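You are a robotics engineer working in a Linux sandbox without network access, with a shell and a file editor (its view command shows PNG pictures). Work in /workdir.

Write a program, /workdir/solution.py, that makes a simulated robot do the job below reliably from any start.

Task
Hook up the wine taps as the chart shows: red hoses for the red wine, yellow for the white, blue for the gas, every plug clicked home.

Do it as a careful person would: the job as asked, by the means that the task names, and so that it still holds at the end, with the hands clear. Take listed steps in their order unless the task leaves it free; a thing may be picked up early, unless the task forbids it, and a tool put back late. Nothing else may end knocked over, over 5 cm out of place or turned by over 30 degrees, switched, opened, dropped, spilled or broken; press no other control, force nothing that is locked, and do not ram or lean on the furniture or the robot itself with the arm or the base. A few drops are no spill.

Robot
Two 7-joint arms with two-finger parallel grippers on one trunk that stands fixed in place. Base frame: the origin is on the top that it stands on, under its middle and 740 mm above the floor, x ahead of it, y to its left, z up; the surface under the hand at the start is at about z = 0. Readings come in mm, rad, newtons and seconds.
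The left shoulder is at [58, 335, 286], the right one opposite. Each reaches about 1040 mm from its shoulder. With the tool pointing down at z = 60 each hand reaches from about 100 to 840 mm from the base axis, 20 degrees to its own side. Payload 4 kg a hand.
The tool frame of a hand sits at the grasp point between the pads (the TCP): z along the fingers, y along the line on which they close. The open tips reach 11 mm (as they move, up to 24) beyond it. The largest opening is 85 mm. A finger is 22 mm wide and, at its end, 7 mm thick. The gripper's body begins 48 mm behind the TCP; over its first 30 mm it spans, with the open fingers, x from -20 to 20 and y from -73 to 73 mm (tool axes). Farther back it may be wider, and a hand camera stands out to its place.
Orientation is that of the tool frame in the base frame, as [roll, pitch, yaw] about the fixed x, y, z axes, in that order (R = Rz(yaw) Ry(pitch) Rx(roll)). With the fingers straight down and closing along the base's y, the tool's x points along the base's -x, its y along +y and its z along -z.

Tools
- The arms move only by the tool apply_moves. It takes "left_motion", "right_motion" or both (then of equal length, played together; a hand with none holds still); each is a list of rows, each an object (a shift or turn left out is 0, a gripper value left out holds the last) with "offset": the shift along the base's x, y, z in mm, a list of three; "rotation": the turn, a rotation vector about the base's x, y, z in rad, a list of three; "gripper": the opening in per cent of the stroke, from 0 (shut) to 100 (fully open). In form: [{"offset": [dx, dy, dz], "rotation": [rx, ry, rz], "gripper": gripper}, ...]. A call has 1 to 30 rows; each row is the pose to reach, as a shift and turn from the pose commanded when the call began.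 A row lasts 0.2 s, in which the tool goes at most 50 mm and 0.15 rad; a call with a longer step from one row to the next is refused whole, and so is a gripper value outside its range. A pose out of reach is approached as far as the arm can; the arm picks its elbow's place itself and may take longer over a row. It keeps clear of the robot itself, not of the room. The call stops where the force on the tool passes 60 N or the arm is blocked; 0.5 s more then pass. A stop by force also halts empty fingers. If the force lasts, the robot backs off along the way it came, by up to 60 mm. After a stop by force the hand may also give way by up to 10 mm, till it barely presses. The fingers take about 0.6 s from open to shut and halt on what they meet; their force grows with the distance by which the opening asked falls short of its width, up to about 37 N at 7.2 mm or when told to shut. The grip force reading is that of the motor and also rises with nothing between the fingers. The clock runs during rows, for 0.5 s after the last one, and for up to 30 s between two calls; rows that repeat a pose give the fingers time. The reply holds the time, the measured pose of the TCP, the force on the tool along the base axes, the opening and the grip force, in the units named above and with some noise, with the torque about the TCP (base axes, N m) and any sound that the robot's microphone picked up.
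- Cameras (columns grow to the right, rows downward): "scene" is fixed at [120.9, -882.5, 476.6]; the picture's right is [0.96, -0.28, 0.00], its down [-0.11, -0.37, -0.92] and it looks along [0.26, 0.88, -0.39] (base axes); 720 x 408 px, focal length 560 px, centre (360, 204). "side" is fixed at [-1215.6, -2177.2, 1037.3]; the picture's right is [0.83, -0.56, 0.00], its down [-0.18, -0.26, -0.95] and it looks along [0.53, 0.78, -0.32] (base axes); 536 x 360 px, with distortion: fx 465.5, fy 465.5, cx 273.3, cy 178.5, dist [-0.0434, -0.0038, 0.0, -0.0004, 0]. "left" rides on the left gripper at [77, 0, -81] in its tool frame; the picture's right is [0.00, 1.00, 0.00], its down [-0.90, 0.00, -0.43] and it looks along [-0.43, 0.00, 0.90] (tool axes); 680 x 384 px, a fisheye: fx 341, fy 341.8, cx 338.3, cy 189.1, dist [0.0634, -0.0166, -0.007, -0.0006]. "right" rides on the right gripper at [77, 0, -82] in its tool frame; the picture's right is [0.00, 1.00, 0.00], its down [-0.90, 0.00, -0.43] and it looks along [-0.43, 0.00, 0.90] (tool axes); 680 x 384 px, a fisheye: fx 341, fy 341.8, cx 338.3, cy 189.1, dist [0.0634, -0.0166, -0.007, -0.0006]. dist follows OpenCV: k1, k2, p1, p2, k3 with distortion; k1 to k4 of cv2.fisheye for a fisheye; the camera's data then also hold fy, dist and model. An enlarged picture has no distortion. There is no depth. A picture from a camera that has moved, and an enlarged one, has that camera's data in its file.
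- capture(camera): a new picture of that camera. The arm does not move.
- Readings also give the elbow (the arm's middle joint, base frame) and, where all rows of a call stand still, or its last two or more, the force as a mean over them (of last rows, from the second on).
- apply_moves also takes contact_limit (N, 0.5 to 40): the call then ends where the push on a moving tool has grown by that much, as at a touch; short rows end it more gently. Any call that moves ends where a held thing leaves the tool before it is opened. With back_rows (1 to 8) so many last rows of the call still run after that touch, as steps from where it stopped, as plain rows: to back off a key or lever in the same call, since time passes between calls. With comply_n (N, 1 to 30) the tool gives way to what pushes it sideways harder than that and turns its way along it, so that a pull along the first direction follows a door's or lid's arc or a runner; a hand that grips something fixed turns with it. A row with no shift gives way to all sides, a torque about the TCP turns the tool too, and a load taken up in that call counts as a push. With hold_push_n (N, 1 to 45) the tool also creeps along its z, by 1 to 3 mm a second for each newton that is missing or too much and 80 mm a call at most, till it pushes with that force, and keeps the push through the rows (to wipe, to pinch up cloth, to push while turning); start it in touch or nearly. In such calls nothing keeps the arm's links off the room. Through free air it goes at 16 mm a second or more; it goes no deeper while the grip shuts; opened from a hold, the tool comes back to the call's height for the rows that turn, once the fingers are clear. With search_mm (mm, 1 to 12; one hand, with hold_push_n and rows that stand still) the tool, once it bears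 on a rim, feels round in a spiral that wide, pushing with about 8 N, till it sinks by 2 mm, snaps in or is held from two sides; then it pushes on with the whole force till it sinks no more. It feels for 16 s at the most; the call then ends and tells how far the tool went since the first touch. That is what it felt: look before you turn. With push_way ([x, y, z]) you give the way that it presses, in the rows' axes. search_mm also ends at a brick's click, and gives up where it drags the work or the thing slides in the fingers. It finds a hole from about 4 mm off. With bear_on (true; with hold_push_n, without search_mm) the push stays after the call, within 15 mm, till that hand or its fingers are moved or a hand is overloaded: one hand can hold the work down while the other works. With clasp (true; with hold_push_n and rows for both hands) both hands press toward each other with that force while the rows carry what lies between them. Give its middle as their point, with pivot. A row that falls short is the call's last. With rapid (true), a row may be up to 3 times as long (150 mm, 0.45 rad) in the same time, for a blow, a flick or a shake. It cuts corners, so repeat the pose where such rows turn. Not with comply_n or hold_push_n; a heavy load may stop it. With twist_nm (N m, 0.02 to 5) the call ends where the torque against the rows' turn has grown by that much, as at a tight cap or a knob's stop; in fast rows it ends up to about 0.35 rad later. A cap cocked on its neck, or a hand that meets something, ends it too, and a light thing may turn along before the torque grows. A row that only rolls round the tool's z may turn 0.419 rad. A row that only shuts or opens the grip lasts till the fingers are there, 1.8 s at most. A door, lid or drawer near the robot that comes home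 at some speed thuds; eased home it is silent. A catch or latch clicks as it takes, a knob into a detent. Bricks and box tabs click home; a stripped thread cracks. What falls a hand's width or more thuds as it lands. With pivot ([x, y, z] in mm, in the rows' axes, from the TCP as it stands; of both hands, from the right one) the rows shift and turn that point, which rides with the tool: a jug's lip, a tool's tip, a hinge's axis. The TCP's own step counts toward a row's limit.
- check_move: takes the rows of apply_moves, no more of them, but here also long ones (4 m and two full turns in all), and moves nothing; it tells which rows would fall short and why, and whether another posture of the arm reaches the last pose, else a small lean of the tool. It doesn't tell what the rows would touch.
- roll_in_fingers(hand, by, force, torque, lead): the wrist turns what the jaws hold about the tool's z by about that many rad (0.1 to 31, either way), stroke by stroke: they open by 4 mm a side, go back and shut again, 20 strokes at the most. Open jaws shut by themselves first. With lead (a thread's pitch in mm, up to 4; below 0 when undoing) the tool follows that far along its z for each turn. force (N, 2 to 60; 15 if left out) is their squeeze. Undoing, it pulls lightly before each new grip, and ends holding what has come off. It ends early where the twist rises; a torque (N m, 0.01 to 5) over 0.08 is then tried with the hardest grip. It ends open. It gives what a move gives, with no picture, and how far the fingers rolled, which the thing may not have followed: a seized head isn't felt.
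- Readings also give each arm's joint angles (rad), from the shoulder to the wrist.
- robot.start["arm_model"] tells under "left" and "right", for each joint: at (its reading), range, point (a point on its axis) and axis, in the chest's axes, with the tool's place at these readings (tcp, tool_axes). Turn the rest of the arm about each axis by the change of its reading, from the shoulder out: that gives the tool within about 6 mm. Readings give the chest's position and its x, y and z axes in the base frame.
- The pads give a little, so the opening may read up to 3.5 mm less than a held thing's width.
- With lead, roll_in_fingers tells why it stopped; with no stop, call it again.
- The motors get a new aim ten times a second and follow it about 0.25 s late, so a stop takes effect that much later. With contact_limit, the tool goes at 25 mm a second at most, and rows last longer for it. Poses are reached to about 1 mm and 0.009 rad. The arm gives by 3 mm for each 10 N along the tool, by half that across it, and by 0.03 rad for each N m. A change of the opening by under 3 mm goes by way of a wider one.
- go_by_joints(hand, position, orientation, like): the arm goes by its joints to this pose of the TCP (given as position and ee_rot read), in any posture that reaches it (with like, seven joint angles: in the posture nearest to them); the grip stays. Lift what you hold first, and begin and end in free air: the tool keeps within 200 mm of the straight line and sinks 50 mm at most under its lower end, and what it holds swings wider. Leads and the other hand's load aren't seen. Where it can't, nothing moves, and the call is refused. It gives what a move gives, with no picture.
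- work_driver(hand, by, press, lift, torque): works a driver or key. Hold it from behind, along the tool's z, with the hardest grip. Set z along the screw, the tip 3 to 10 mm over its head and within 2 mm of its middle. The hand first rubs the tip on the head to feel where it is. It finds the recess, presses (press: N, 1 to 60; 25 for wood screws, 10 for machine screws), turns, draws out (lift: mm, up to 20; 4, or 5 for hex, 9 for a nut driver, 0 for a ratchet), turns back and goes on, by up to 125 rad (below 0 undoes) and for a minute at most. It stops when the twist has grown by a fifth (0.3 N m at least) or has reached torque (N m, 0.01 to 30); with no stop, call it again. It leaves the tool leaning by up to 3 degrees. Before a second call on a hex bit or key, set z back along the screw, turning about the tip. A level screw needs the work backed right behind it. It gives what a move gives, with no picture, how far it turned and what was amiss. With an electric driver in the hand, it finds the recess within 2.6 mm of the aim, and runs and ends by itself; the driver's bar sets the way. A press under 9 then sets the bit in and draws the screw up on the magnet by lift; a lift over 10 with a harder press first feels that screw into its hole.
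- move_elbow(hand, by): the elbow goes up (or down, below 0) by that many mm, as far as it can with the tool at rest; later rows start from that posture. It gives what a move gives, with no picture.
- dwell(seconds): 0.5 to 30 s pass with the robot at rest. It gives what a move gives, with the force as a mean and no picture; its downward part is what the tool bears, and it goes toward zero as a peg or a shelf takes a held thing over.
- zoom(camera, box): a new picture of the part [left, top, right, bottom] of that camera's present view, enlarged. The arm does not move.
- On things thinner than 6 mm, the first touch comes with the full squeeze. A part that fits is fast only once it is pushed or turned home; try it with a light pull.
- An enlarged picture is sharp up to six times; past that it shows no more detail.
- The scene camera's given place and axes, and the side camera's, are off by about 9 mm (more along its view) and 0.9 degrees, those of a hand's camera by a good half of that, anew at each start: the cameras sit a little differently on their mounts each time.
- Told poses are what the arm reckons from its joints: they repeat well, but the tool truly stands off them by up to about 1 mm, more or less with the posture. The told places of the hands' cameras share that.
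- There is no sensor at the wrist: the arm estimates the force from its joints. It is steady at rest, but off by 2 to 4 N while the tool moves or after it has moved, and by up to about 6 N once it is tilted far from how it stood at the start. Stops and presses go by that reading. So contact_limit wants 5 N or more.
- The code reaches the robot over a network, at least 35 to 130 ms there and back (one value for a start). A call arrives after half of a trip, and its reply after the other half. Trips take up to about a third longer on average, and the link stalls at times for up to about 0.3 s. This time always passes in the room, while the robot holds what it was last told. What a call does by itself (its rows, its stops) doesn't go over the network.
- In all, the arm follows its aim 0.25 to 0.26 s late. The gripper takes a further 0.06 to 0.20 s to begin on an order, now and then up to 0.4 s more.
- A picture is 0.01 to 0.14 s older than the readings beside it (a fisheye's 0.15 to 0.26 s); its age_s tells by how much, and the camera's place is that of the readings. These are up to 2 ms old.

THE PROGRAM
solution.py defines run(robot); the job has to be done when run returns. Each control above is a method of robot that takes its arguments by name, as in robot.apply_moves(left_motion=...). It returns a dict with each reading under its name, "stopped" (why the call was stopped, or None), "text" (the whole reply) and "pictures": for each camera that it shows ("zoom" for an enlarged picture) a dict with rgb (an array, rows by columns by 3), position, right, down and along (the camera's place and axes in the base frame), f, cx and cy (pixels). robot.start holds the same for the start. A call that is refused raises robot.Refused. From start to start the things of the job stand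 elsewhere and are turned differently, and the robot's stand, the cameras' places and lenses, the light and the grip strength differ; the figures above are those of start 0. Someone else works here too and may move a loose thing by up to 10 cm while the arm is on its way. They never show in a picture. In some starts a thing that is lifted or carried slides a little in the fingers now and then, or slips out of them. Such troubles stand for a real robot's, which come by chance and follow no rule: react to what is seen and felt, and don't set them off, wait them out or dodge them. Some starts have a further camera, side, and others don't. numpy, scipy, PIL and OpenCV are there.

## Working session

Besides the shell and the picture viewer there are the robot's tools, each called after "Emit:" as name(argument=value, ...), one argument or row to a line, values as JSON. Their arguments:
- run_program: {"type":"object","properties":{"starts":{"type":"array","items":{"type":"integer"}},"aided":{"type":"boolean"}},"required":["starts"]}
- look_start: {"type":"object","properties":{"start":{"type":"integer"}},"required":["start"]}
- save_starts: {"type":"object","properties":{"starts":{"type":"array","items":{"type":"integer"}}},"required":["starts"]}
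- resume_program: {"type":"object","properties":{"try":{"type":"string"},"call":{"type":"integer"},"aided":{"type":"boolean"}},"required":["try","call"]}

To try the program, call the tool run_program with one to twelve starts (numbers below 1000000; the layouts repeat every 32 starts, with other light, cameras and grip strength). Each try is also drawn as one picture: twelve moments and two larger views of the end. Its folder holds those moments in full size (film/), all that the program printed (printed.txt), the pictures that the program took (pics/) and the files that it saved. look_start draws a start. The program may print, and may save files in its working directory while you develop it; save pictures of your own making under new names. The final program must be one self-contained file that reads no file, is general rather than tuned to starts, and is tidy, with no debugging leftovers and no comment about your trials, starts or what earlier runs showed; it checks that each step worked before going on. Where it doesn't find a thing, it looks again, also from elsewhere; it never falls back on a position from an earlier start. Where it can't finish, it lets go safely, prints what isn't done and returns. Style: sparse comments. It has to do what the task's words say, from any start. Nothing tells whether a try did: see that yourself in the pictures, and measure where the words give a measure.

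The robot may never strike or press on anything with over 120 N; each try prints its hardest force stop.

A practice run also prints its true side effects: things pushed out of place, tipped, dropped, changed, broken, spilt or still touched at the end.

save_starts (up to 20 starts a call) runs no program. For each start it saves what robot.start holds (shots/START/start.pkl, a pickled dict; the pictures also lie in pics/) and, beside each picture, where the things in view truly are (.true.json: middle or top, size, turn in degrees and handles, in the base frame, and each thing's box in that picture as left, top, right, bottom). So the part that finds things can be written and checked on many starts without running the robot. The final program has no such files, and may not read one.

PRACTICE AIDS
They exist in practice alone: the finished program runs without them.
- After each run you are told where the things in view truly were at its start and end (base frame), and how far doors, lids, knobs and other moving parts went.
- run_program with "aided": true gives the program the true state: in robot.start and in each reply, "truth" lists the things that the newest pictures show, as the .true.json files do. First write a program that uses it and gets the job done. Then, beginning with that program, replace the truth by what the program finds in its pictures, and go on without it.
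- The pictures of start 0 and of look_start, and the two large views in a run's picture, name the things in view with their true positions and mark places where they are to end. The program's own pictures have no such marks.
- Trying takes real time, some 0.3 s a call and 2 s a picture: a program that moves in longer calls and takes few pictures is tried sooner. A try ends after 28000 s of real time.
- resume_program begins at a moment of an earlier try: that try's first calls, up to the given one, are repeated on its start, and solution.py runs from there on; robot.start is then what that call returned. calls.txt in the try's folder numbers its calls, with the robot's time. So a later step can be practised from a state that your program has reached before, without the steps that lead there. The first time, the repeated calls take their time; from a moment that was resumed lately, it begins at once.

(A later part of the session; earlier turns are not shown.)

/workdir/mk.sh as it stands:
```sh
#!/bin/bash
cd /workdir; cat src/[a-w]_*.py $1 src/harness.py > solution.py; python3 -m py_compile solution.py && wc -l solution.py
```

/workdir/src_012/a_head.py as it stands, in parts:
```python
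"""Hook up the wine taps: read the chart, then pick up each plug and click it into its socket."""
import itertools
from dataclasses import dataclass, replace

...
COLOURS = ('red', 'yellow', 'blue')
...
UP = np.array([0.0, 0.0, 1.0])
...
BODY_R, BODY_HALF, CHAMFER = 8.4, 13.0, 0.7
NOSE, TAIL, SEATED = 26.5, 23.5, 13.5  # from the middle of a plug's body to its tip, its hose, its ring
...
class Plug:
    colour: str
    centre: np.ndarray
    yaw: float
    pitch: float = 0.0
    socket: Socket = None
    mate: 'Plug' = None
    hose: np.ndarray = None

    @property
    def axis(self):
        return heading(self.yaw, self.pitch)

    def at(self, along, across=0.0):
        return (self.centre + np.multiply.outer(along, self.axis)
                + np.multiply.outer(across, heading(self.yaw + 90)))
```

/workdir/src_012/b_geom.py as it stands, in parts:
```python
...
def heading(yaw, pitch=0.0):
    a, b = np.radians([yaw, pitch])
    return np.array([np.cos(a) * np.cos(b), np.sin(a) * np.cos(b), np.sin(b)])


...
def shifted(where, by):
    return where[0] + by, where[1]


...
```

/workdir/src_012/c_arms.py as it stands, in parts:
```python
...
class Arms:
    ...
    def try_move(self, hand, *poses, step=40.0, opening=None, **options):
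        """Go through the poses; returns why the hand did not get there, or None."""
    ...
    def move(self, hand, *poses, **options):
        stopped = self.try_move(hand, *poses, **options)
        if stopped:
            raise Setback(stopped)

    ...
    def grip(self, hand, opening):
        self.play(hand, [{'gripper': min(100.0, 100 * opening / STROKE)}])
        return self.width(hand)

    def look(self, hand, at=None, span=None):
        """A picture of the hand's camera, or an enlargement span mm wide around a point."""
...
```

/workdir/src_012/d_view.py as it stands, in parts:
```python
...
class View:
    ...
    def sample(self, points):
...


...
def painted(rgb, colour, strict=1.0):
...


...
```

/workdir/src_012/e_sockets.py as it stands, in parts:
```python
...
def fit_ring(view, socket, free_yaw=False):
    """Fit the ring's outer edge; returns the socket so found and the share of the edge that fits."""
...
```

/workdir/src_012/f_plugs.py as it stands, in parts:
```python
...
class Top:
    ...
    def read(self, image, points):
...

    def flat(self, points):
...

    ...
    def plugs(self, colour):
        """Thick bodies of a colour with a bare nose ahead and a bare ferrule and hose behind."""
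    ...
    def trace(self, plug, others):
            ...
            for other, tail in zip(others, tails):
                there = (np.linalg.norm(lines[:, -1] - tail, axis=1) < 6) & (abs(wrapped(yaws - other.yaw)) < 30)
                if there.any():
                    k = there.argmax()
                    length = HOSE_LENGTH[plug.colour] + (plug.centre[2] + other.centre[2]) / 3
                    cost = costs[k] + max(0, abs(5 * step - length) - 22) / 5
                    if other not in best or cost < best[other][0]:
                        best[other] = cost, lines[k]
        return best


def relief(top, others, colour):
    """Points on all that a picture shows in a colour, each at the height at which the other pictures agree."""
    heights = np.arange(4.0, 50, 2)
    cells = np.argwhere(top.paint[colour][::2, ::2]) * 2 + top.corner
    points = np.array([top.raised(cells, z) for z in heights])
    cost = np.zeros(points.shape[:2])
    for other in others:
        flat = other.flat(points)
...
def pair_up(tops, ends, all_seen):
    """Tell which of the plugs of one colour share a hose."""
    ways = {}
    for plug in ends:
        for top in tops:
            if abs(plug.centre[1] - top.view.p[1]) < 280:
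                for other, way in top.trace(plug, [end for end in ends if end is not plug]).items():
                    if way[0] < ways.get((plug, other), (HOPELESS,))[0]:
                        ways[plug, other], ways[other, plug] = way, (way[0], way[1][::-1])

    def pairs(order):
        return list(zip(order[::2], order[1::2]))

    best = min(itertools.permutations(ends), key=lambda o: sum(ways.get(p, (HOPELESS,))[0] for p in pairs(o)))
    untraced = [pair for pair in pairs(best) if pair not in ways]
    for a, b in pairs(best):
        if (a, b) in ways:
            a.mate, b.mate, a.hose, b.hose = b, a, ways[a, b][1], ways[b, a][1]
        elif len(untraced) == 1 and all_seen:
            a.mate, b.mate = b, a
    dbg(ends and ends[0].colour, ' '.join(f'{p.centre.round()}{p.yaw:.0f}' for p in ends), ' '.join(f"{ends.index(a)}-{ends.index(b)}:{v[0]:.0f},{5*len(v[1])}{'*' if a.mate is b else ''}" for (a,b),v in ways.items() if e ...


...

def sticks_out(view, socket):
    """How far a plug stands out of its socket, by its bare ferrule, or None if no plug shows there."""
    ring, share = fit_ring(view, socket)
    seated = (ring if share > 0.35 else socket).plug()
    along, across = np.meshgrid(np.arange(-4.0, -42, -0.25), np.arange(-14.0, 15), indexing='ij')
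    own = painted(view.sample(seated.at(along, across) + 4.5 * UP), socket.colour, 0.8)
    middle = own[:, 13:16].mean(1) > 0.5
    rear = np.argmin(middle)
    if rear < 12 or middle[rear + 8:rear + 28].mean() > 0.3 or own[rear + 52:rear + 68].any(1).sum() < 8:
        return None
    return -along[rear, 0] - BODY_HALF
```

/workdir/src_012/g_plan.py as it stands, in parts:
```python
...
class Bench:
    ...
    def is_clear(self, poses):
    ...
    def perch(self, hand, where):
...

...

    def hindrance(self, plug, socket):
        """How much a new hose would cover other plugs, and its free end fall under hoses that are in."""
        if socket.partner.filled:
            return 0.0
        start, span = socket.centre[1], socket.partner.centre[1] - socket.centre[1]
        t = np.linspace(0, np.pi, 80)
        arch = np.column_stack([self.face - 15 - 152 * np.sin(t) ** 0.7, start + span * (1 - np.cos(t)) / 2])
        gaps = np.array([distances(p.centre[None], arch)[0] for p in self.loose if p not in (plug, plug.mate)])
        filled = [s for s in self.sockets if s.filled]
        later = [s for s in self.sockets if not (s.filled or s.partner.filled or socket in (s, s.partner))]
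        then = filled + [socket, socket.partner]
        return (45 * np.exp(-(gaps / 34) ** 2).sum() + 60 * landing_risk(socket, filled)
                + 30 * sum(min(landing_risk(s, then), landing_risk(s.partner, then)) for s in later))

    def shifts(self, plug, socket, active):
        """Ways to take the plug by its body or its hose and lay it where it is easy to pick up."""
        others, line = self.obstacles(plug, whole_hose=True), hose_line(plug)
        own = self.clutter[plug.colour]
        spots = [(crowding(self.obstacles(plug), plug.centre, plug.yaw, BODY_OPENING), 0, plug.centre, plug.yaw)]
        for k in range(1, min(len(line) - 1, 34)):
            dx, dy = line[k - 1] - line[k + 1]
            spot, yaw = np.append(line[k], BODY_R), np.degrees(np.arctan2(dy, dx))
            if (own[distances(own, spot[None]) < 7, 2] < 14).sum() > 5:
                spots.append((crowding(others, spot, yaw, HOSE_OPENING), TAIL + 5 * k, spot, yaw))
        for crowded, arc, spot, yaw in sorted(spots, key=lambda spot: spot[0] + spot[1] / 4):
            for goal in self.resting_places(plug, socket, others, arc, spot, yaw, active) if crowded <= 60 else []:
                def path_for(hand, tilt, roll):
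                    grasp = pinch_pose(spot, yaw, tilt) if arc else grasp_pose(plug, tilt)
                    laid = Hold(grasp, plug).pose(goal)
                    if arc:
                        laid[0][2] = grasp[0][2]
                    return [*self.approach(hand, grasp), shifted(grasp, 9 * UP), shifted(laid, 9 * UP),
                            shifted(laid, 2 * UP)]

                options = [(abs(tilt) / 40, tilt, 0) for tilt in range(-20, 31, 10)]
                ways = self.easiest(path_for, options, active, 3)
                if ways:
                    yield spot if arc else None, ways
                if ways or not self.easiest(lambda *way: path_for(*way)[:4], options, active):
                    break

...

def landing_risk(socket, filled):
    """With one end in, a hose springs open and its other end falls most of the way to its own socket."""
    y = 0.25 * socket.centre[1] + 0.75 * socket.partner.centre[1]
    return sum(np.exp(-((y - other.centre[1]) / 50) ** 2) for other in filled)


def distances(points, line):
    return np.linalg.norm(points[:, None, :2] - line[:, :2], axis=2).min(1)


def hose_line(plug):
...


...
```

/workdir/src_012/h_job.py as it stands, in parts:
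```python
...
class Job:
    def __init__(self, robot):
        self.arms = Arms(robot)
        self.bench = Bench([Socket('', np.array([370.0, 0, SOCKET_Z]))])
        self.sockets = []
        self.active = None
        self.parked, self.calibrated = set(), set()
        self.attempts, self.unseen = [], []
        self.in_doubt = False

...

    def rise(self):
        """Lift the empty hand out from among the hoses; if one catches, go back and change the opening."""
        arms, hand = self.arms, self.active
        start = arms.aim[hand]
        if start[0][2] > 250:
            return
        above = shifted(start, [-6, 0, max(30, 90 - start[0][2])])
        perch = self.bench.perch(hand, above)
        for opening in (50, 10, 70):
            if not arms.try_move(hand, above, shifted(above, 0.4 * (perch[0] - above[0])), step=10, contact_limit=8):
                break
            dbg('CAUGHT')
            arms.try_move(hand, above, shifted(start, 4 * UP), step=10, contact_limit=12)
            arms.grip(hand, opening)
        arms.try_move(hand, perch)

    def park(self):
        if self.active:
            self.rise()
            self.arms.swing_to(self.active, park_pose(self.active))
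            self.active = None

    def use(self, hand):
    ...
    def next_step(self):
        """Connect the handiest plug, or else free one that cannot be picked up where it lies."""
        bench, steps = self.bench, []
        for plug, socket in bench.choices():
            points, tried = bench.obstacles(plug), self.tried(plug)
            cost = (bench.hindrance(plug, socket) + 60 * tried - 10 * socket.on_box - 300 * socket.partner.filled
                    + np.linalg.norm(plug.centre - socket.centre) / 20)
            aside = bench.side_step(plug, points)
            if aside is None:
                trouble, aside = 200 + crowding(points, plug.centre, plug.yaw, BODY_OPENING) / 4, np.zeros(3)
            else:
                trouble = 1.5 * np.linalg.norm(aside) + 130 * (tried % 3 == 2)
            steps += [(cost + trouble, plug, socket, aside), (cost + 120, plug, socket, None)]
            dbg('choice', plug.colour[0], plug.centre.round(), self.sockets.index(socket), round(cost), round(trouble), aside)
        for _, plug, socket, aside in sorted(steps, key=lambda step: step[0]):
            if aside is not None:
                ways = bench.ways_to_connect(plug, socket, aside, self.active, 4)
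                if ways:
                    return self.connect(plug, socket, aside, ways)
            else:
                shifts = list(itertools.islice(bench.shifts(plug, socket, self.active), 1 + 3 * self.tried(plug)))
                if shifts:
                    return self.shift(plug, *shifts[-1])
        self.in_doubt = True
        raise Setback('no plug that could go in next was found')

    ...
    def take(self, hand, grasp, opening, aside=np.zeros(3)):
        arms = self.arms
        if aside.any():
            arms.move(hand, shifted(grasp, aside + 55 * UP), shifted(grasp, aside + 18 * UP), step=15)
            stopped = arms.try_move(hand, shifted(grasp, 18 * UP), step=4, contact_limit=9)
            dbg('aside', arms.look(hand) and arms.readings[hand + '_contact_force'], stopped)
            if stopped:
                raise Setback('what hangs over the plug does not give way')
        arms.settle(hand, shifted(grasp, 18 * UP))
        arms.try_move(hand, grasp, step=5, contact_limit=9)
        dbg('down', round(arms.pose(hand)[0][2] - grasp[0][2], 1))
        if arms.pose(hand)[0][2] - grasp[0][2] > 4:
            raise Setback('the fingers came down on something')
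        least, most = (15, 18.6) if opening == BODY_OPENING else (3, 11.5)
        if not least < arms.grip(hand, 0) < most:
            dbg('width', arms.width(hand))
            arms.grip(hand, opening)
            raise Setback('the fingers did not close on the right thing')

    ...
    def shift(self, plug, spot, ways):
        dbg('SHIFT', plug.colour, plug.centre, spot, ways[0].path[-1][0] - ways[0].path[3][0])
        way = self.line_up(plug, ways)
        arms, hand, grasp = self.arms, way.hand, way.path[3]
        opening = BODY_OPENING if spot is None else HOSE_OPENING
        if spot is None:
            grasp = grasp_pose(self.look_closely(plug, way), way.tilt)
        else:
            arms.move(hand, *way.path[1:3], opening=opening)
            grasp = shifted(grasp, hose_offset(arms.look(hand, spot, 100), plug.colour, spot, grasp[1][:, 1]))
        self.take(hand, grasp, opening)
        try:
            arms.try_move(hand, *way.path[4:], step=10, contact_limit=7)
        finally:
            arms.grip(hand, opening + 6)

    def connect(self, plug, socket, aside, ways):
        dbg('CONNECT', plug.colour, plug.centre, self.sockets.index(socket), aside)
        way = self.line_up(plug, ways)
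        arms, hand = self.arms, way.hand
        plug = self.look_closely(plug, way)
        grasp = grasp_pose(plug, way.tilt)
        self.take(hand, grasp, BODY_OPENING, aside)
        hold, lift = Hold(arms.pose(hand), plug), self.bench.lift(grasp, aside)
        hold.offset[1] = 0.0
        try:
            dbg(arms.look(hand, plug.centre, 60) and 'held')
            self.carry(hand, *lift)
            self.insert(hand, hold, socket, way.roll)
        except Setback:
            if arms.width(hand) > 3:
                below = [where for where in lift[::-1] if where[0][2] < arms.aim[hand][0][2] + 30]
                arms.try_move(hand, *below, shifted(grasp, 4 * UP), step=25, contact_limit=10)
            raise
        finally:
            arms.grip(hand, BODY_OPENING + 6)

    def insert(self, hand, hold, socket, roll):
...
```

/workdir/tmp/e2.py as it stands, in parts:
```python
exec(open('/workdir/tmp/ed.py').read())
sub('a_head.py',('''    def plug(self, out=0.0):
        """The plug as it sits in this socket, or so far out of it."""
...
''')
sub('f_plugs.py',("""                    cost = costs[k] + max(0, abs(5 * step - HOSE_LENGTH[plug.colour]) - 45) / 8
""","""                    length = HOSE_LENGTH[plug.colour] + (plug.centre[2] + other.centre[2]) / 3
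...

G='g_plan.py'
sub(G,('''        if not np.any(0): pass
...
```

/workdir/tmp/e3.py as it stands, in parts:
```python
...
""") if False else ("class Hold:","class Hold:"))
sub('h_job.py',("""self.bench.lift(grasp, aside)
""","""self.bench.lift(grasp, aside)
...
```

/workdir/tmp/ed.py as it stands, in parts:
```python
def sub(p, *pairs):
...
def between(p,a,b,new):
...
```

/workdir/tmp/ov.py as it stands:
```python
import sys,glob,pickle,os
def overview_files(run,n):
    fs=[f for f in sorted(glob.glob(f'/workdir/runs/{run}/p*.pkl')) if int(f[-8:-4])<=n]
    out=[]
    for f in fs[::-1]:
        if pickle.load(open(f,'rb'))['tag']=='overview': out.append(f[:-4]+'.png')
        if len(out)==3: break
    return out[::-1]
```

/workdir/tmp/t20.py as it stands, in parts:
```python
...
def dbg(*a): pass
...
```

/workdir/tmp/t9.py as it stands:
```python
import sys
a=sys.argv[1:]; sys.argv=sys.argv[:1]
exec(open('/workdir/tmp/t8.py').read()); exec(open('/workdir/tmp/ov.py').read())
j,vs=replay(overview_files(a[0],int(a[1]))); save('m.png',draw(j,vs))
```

View /workdir/tmp/m.png

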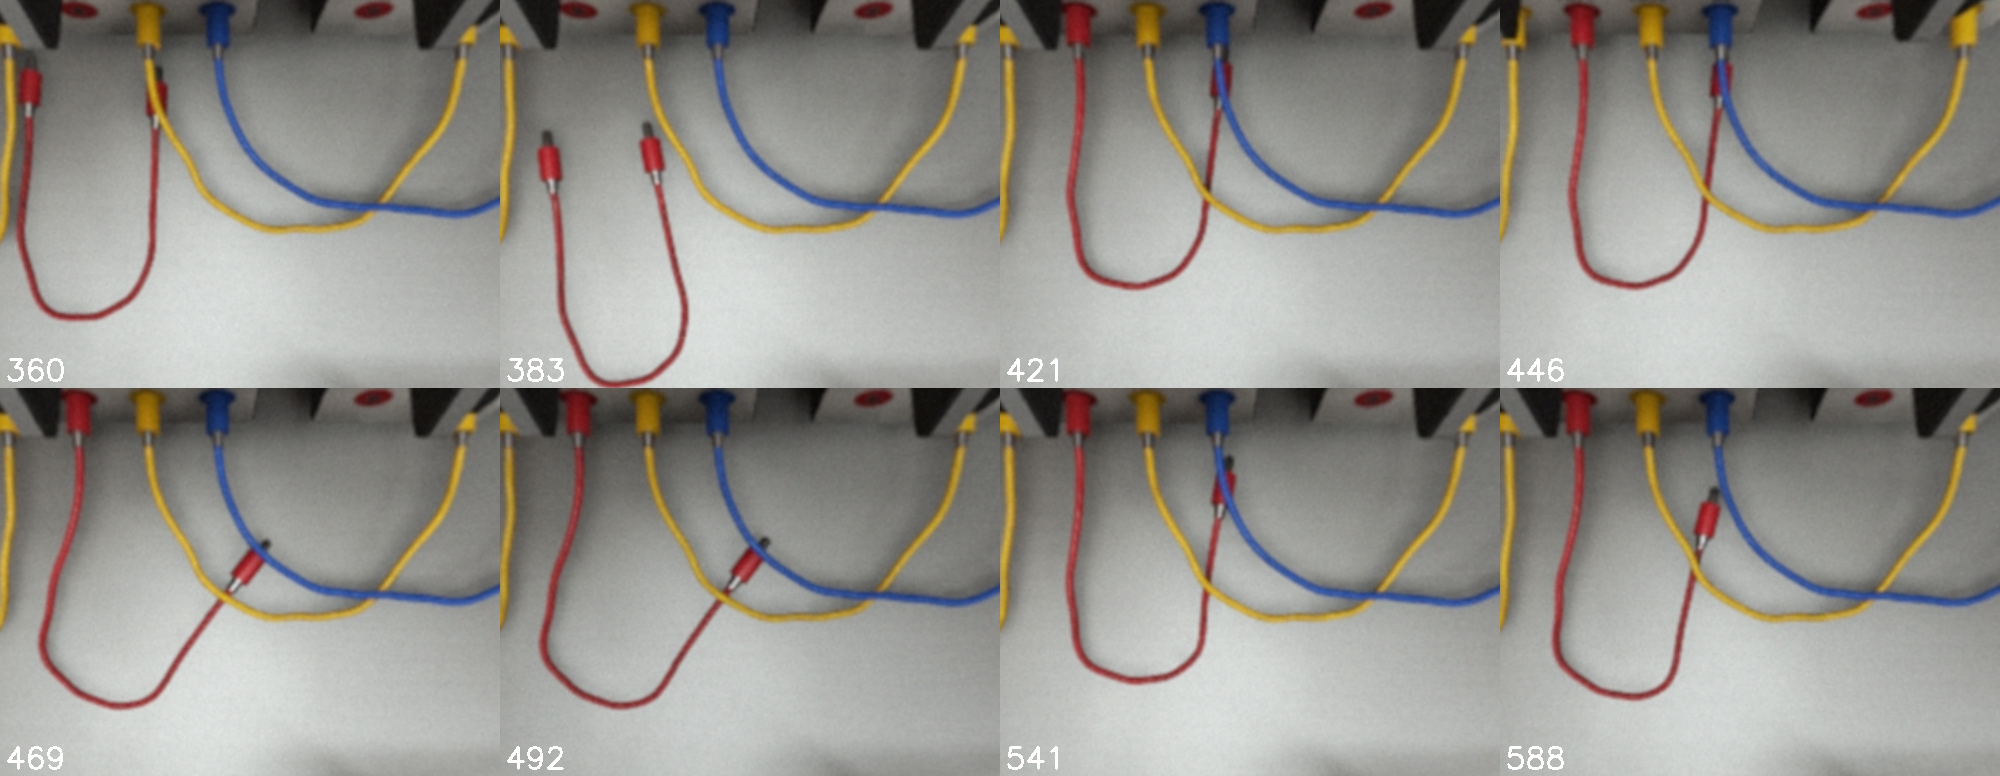

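```bash
cd /workdir && cat > tmp/e1.py <<'E'
exec(open('/workdir/tmp/ed.py').read())
sub('a_head.py',("import itertools\n","import functools\nimport itertools\n"),
("""    hose: np.ndarray = None
""","""    hose: np.ndarray = None
    covered: np.ndarray = None
"""))
between('f_plugs.py','def sticks_out',None,'''def sticks_out(view, socket):
    """How far a plug stands out of its socket, by its bare ferrule, or None if no plug shows there."""
    ring, share = fit_ring(view, socket)
    ring = ring if share > 0.35 else socket
    along, across = np.meshgrid(np.arange(-4.0, -42, -0.25), np.arange(-14.0, 15), indexing='ij')
    measures = []
    for lean in (-9, 0, 9):
        plug = Plug(socket.colour, ring.centre - SEATED * heading(ring.yaw + lean), ring.yaw + lean)
        own = painted(view.sample(plug.at(along, across) + 4.5 * UP), socket.colour, 0.8)
        middle = own[:, 13:16].mean(1) > 0.5
        rear = np.argmin(middle)
        if rear >= 12 and middle[rear + 8:rear + 28].mean() <= 0.3 and own[rear + 52:rear + 68].any(1).sum() >= 8:
            measures.append(-along[rear, 0] - BODY_HALF)
    return min(measures, default=None)
''')
sub('f_plugs.py',("""                        ways[plug, other], ways[other, plug] = way, (way[0], way[1][::-1])
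""","""                        ways[plug, other], ways[other, plug] = (*way, top), (way[0], way[1][::-1], top)
"""),
("""ways[a, b][1], ways[b, a][1]
""","""ways[a, b][1], ways[b, a][1]
            a.covered = b.covered = ways[a, b][2].cover(a)
"""),
("""        return best


def relief""","""        return best

    def cover(self, plug):
        \"\"\"The places where another colour lies across a hose or its plugs.\"\"\"
        ends = [self.flat(end.at(np.arange(-TAIL, NOSE, 2.5))) for end in (plug, plug.mate)]
        line = np.concatenate([plug.hose, (plug.hose[1:] + plug.hose[:-1]) / 2, *ends])
        return line[np.any([self.read(self.depth[c], line) > 1.5 for c in COLOURS if c != plug.colour], 0)]


def relief"""))
between('g_plan.py','    def hindrance','    def shifts','''    def hindrances(self, choices):
        """For each choice, the trouble that it and the best order of the other hoses will bring."""
        harm = functools.cache(self.harm)

        def outlook(plug, socket, others, filled):
            later = [(p, s) for p, s in others if s not in (socket, socket.partner)]
            cost = 60 * landing_risk(plug, socket, filled) + sum(harm(plug, socket, *other) for other in later)
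            filled = filled + [socket, socket.partner]
            return cost + min((outlook(*other, later, filled) for other in later), default=0)

        fresh = [(plug, socket) for plug, socket in choices if not socket.partner.filled]
        return [-300 if socket.partner.filled else outlook(plug, socket, fresh, [s for s in self.sockets if s.filled])
                for plug, socket in choices]

    def harm(self, plug, socket, other, its_socket):
        """A hose that goes in may cover another's plug, pen it in, or tangle with it if that lies on top."""
        start, span = socket.centre[1], socket.partner.centre[1] - socket.centre[1]
        t = np.linspace(0, np.pi, 80)
        arch = np.column_stack([self.face - 15 - 152 * np.sin(t) ** 0.7, start + span * (1 - np.cos(t)) / 2])
        inside = cv2.pointPolygonTest(arch.astype(np.float32), tuple(other.centre[:2]), False) > 0
        penned = inside and not 0 < (its_socket.centre[1] - start) / span < 1
        line = np.concatenate([hose_line(other), other.at(np.arange(-TAIL, NOSE, 5))[:, :2]])
        on_top = (plug.covered is not None and other.colour != plug.colour
                  and (distances(plug.covered, line) < 8).any())
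        return 45 * np.exp(-(distances(other.centre[None], arch)[0] / 34) ** 2) + 40 * penned + 130 * on_top

''')
between('g_plan.py','def landing_risk','def distances','''def landing_risk(plug, socket, filled):
    """With one end in, a hose springs open; its other end may then come to lie under a hose that is in."""
    start, span = socket.centre[1], socket.partner.centre[1] - socket.centre[1]
    y = start + 72 * np.sign(span) + 0.58 * (plug.mate.centre[1] - start if plug.mate else span)
    return sum(np.exp(-((y - 0.9 * s.centre[1] - 0.1 * s.partner.centre[1]) / 48) ** 2) for s in filled)


''')
between('h_job.py','    def rise(self):','    def park(self):','''    def rise(self):
        """Lift the empty hand out from among the hoses; a taut one clings to a finger until it is given slack."""
        arms, hand = self.arms, self.active
        way_out, self.way_out = self.way_out, []
        if way_out:
            arms.try_move(hand, *way_out, step=10, contact_limit=12)
        for attempt in range(7):
            start = arms.aim[hand]
            above = shifted(start, [-6, 0, max(30, 90 - start[0][2])])
            if start[0][2] > 250 or not arms.try_move(hand, above, self.bench.perch(hand, above), step=25,
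                                                      contact_limit=8):
                return
            pull = np.array(arms.readings[hand + '_contact_force']) * [1, 1, 0]
            dbg('CAUGHT', arms.look(hand) and pull)
            arms.try_move(hand, above, start, step=25, contact_limit=12)
            slack = shifted(start, 25 * pull / max(np.linalg.norm(pull), 1.0))
            if self.bench.is_clear([slack]):
                arms.try_move(hand, slack, step=10, contact_limit=8)
            arms.grip(hand, (40, 10, 60)[attempt % 3])
        arms.move(hand, above, self.bench.perch(hand, above), step=25, contact_limit=25)

''')
sub('h_job.py',("self.attempts, self.unseen = [], []","self.attempts, self.unseen, self.way_out = [], [], []"),
("""        bench, steps = self.bench, []
        for plug, socket in bench.choices():
""","""        bench, steps = self.bench, []
        choices = list(bench.choices())
        for (plug, socket), hindrance in zip(choices, bench.hindrances(choices)):
"""),
("""            cost = (bench.hindrance(plug, socket) + 60 * tried - 10 * socket.on_box - 300 * socket.partner.filled
                    + np.linalg.norm(plug.centre - socket.centre) / 20)
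""","""            cost = hindrance + 60 * tried - 15 * socket.on_box + np.linalg.norm(plug.centre - socket.centre) / 20
"""),
("""round(cost), round(trouble), aside)""","""round(cost), round(trouble), aside, plug.covered is not None and len(plug.covered))"""),
("""            arms.move(hand, shifted(grasp, aside + 55 * UP), shifted(grasp, aside + 18 * UP), step=15)
""","""            arms.move(hand, shifted(grasp, aside + 55 * UP), shifted(grasp, aside + 18 * UP), step=15)
            self.way_out = [shifted(grasp, 20 * UP), shifted(grasp, aside + 20 * UP)]
"""),
("""            arms.grip(hand, opening + 6)

    def connect""","""            arms.grip(hand, opening + 6)
            self.way_out = [shifted(arms.aim[hand], 20 * UP), shifted(grasp, 22 * UP)]

    def connect"""),
("""            self.insert(hand, hold, socket, way.roll)
""","""            self.insert(hand, hold, socket, way.roll)
            self.way_out = []
"""))
E
python3 tmp/e1.py; ./mk.sh; timeout 250 python3 tmp/t20.py 'runs/012_start[82]*' | cut -c1-1500;  for a in "012_start8 71" "012_start8 142" "012_start24 81" "012_start12 67" "012_start4 71"; do echo == $a; timeout 120 python3 tmp/t9.py $a 2>&1 | grep -v "^red\|^yel\|^blue"; done
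```

```text
1451 solution.py
runs/012_start23 0578:0F=-0.2(0.7,0.9) 0579:1F=-1.8(0.0,0.4) 0580:2F=-0.5(0.8,0.1) 0583:3F=-0.5(0.6,0.3) 0584:4F=0.0(0.8,0.3) 0585:5F=0.5(0.6,0.5) 0586:6F=-0.5(0.8,0.3) 0589:7F=-0.2(0.8,0.1) 0590:8F=-0.2(0.7,0.1) 0591:9F=-0.5(0.8,-0.0)
runs/012_start24 0446:7e=None(1.0,0.3) 0447:8F=0.5(0.7,0.3) 0448:9F=-0.5(0.8,0.4) 0451:4e=None(1.0,0.6) 0452:5F=0.0(0.5,0.5) 0453:6F=0.0(0.8,0.6) 0456:0e=None(1.0,0.6) 0458:1F=None(0.3,-2.5) 0460:2e=None(1.0,0.6) 0461:3F=None(1.0,0.8) 0464:1F=None(0.3,2.0) 0668:0e=None(1.0,0.1) 0670:1F=None(0.2,1.0) 0672:2e=None(1.0,0.6) 0673:3F=-0.8(0.0,-0.6) 0676:4F=0.2(0.8,0.5) 0677:5F=-0.2(0.5,0.3) 0678:6F=-0.2(0.8,0.4) 0681:7F=-0.2(0.8,0.1) 0682:8F=0.5(0.7,0.1) 0683:9F=-0.5(0.8,0.2) 0686:1F=None(0.2,0.4) 0773:0F=-3.0(0.3,-0.6) 0774:1F=None(0.3,2.8) 0776:2F=0.8(0.8,0.9) 0777:3F=-1.0(0.3,-3.9) 0780:4F=0.2(0.8,0.2) 0781:5F=-0.2(0.5,0.1) 0782:6F=0.0(0.8,0.2) 0785:7F=-0.2(0.8,0.4) 0786:8F=0.5(0.7,0.3) 0787:9F=-0.5(0.8,0.5) 0790:1F=None(0.3,1.7)
runs/012_start8 0747:7F=0.5(0.8,-0.7) 0748:8F=-0.2(0.7,-0.6) 0749:9F=-0.5(0.8,-0.4) 0752:4F=4.0(0.8,-0.4) 0753:5F=0.5(0.7,-0.4) 0754:6F=-0.8(0.8,-0.3) 0757:0F=0.0(0.8,-1.1) 0758:1F=-2.0(0.4,-3.1) 0759:2F=-0.5(0.8,-0.3) 0760:3F=2.8(0.7,-0.3) 0779:0F=-0.2(0.8,-0.3) 0780:1e=-4.5(0.5,-2.2) 0781:2F=-0.5(0.8,0.4) 0782:3F=2.8(0.7,0.3) 0783:4e=-0.5(0.8,0.3) 0786:5F=0.5(0.7,0.7) 0787:6F=-0.8(0.8,0.7) 0788:7F=-0.5(0.8,0.8) 0791:8F=0.0(0.8,-0.0) 0792:9F=-0.5(0.8,0.0) 0805:0F=0.0(0.8,0.3) 0806:1e=-1.5(0.6,-1.3) 0807:2F=-0.5(0.8,0.8) 0808:3F=2.8(0.7,0.8) 0809:4F=-0.5(0.8,0.7) 0812:5F=0.5(0.7,0.4) 0813:6F=-0.8(0.8,0.3) 0814:7e=-0.5(0.8,0.2) 0817:8F=0.0(0.7,-0.1) 0818:9F=-0.5(0.8,-0.1) 0830:0F=-0.2(0.8,-0.1) 0831:1e=-1.8(0.6,-1.5) 0832:2F=-0.5(0.8,0.7) 0833:3F=2.8(0.7,0.6) 0834:4F=-0.2(0.8,0.5) 0837:5F=0.5(0.7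,0.2) 0838:6F=-0.8(0.8,0.2) 0839:7e=-0.5(0.8,0.2) 0842:8F=0.0(0.8,-0.0) 0843:9F=-0.5(0.8,-0.1) 0858:0F=0.0(0.8,0.1) 0859:1e=-1.2(0.6,-1.4) 0860:2F=-0.5(0.8,0.6) 0861:3F=2.8(0.6,0.7) 0862:4F=-0.2(0.8,0.6) 0865:5F=0.5(0.7,0.3) 0866:6F=-0.8(0.8,0.2) 0867:7e=-0.5(0.8,0.2) 0870:8F=0.0(0.8,0.0) 0871:9F=-0.5(0.8,0.0) 0889:7e=0.5(0.8,-0.7) 0890:8F=-0.2(0.7,-0.6) 0891:9F=-0.5(0.8,-0.7) 0894:4F=0.0(0.8,-0.3) 0895:5F=0.5(0.7,-0.1) 0896:6F=-0.8(0.8,-0.2) 0899:0F=0.0(0.8,-1.2) 0900:1e=0.2(0.6,-2.5) 0901:2F=-0.5(0.8,-0.3) 0902:3F=2.8(0.7,-0.3) 0914:7F=0.5(0.8,-0.5) 0915:8F=-0.2(0.7,-0.5) 0916:9F=-0.5(0.8,-0.4) 0919:4F=0.0(0.8,-0.2) 0920:5F=0.5(0.7,-0.1) 0921:6F=-0.8(0.8,-0.2) 0924:0F=0.0(0.8,-0.9) 0
== 012_start8 71
choice r [359. 258.   8.] 4 169 0 [0. 0. 0.] 0
choice r [358. 198.   8.] 7 177 270 [0. 0. 0.] 0
choice r [343. 361.   8.] 2 232 0 [0. 0. 0.] 0
choice r [336. 461.   8.] 0 213 0 [0. 0. 0.] 0
choice y [287.  18.   8.] 5 73 0 [0. 0. 0.] 0
choice y [355. 216.   8.] 1 398 245 [0. 0. 0.] 1
choice y [315. -78.   8.] 8 74 0 [0. 0. 0.] 0
choice y [357. 125.   8.] 3 410 0 [0. 0. 0.] 1
choice b [ 299. -182.    8.] 6 78 0 [0. 0. 0.] 0
choice b [ 372. -335.    8.] 9 70 0 [0. 0. 0.] 0
-> connect yellow [287.1  18.4   8.4] 5 [0. 0. 0.] right 25
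time 3.8 0.2
== 012_start8 142
choice r [359. 258.   8.] 4 66 0 [0. 0. 0.] 0
choice r [358. 198.   8.] 7 57 276 [0. 0. 0.] 0
choice r [342. 361.   8.] 2 207 0 [0. 0. 0.] 0
choice r [336. 461.   8.] 0 187 0 [0. 0. 0.] 0
choice y [355. 216.   8.] 1 374 255 [0. 0. 0.] 1
choice y [358. 125.   8.] 3 386 0 [0. 0. 0.] 1
choice b [ 299. -182.    8.] 6 52 0 [0. 0. 0.] 0
choice b [ 372. -335.    8.] 9 104 0 [0. 0. 0.] 0
-> connect blue [ 299.3 -181.7    8.4] 6 [0. 0. 0.] left 15
time 3.6 0.0
== 012_start24 81
choice r [324.  92.   8.] 4 203 0 [0. 0. 0.] 0
choice r [257. 307.   8.] 0 164 0 [0. 0. 0.] 0
choice r [288. 212.   8.] 2 178 225 [0. 0. 0.] 0
choice r [349. 105.   8.] 7 211 239 [0. 0. 0.] 0
choice y [364.  61.   8.] 3 436 0 [0. 0. 0.] 2
choice y [355. -36.   8.] 5 131 0 [0. 0. 0.] 0
choice y [ 313. -122.    8.] 8 134 0 [0. 0. 0.] 0
choice y [364. 162.   8.] 1 423 270 [0. 0. 0.] 2
choice b [ 344. -215.    8.] 6 149 0 [0. 0. 0.] 0
choice b [ 371. -383.    8.] 9 143 0 [0. 0. 0.] 0
-> connect yellow [355.5 -36.2   8.4] 5 [0. 0. 0.] right 15
time 4.0 0.1
== 012_start12 67
choice r [325. 258.   8.] 0 144 0 [0. 0. 0.] 0
choice r [ 362. -145.    8.] 7 461 0 [0. 0. 0.] 2
choice r [371. -44.   8.] 4 456 0 [0. 0. 0.] 2
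choice r [322. 158.   8.] 2 163 0 [0. 0. 0.] 0
choice y [325.  17.   8.] 3 171 0 [0. 0. 0.] 0
choice y [313. 116.   8.] 1 155 0 [0. 0. 0.] 0
choice y [ 258. -185.    8.] 8 81 0 [0. 0. 0.] 0
choice y [ 292. -113.    8.] 5 75 0 [0. 0. 0.] 0
choice b [ 332. -330.    8.] 6 69 0 [0. 0. 0.] 0
choice b [ 359. -498.    8.] 9 64 210 [0. 0. 0.] 0
-> connect blue [ 332.1 -330.3    8.4] 6 [0. 0. 0.] left 20
time 3.4 0.1
== 012_start4 71
choice r [353.  72.   8.] 4 452 256 [0. 0. 0.] 3
choice r [258. 249.   8.] 0 244 0 [0. 0. 0.] 0
choice r [334. -48.   8.] 7 456 0 [0. 0. 0.] 3
choice r [241. 152.   8.] 2 259 0 [0. 0. 0.] 0
choice y [ 347. -194.    8.] 8 248 0 [0. 0. 0.] 0
choice y [347.  50.   8.] 3 246 228 [0. 0. 0.] 0
choice y [295. 117.   8.] 1 235 0 [0. 0. 0.] 0
choice y [338. -93.   8.] 5 247 0 [0. 0. 0.] 0
choice b [ 292. -267.    8.] 6 267 0 [0. 0. 0.] 0
choice b [ 333. -432.    8.] 9 261 0 [0. 0. 0.] 0
-> connect yellow [294.9 117.4   8.4] 1 [0. 0. 0.] right 30
time 3.7 0.1
```

```bash
cd /workdir && sed -i 's/for lean in (-9, 0, 9):/for lean in (-14, -7, 0, 7, 14):/; s/self.read(self.depth\[c\], line) > 1.5 for c/self.read(self.paint[c], line) for c/' src/f_plugs.py && ./mk.sh && for a in "012_start8 71" "012_start9 77" "012_start16 77" "012_start19 72" "012_start23 84"; do echo == $a; timeout 120 python3 tmp/t9.py $a 2>&1 | grep "^choice" | awk '{printf "%s%s:%s ", $2, $(NF-7)>9?"":"", $NF}'; echo; done
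```

```text
1451 solution.py
== 012_start8 71

== 012_start9 77

== 012_start16 77

== 012_start19 72

== 012_start23 84
awk: cmd. line:1: {printf "%s%s:%s ", $2, $(NF-7)>9?"":"", $NF}
awk: cmd. line:1:                                  ^ syntax error
awk: cmd. line:1: {printf "%s%s:%s ", $2, $(NF-7)>9?"":"", $NF}
awk: cmd. line:1:                                  ^ syntax error
awk: cmd. line:1: {printf "%s%s:%s ", $2, $(NF-7)>9?"":"", $NF}
awk: cmd. line:1:                                  ^ syntax error
awk: cmd. line:1: {printf "%s%s:%s ", $2, $(NF-7)>9?"":"", $NF}
awk: cmd. line:1:                                  ^ syntax error
awk: cmd. line:1: {printf "%s%s:%s ", $2, $(NF-7)>9?"":"", $NF}
awk: cmd. line:1:                                  ^ syntax error
```

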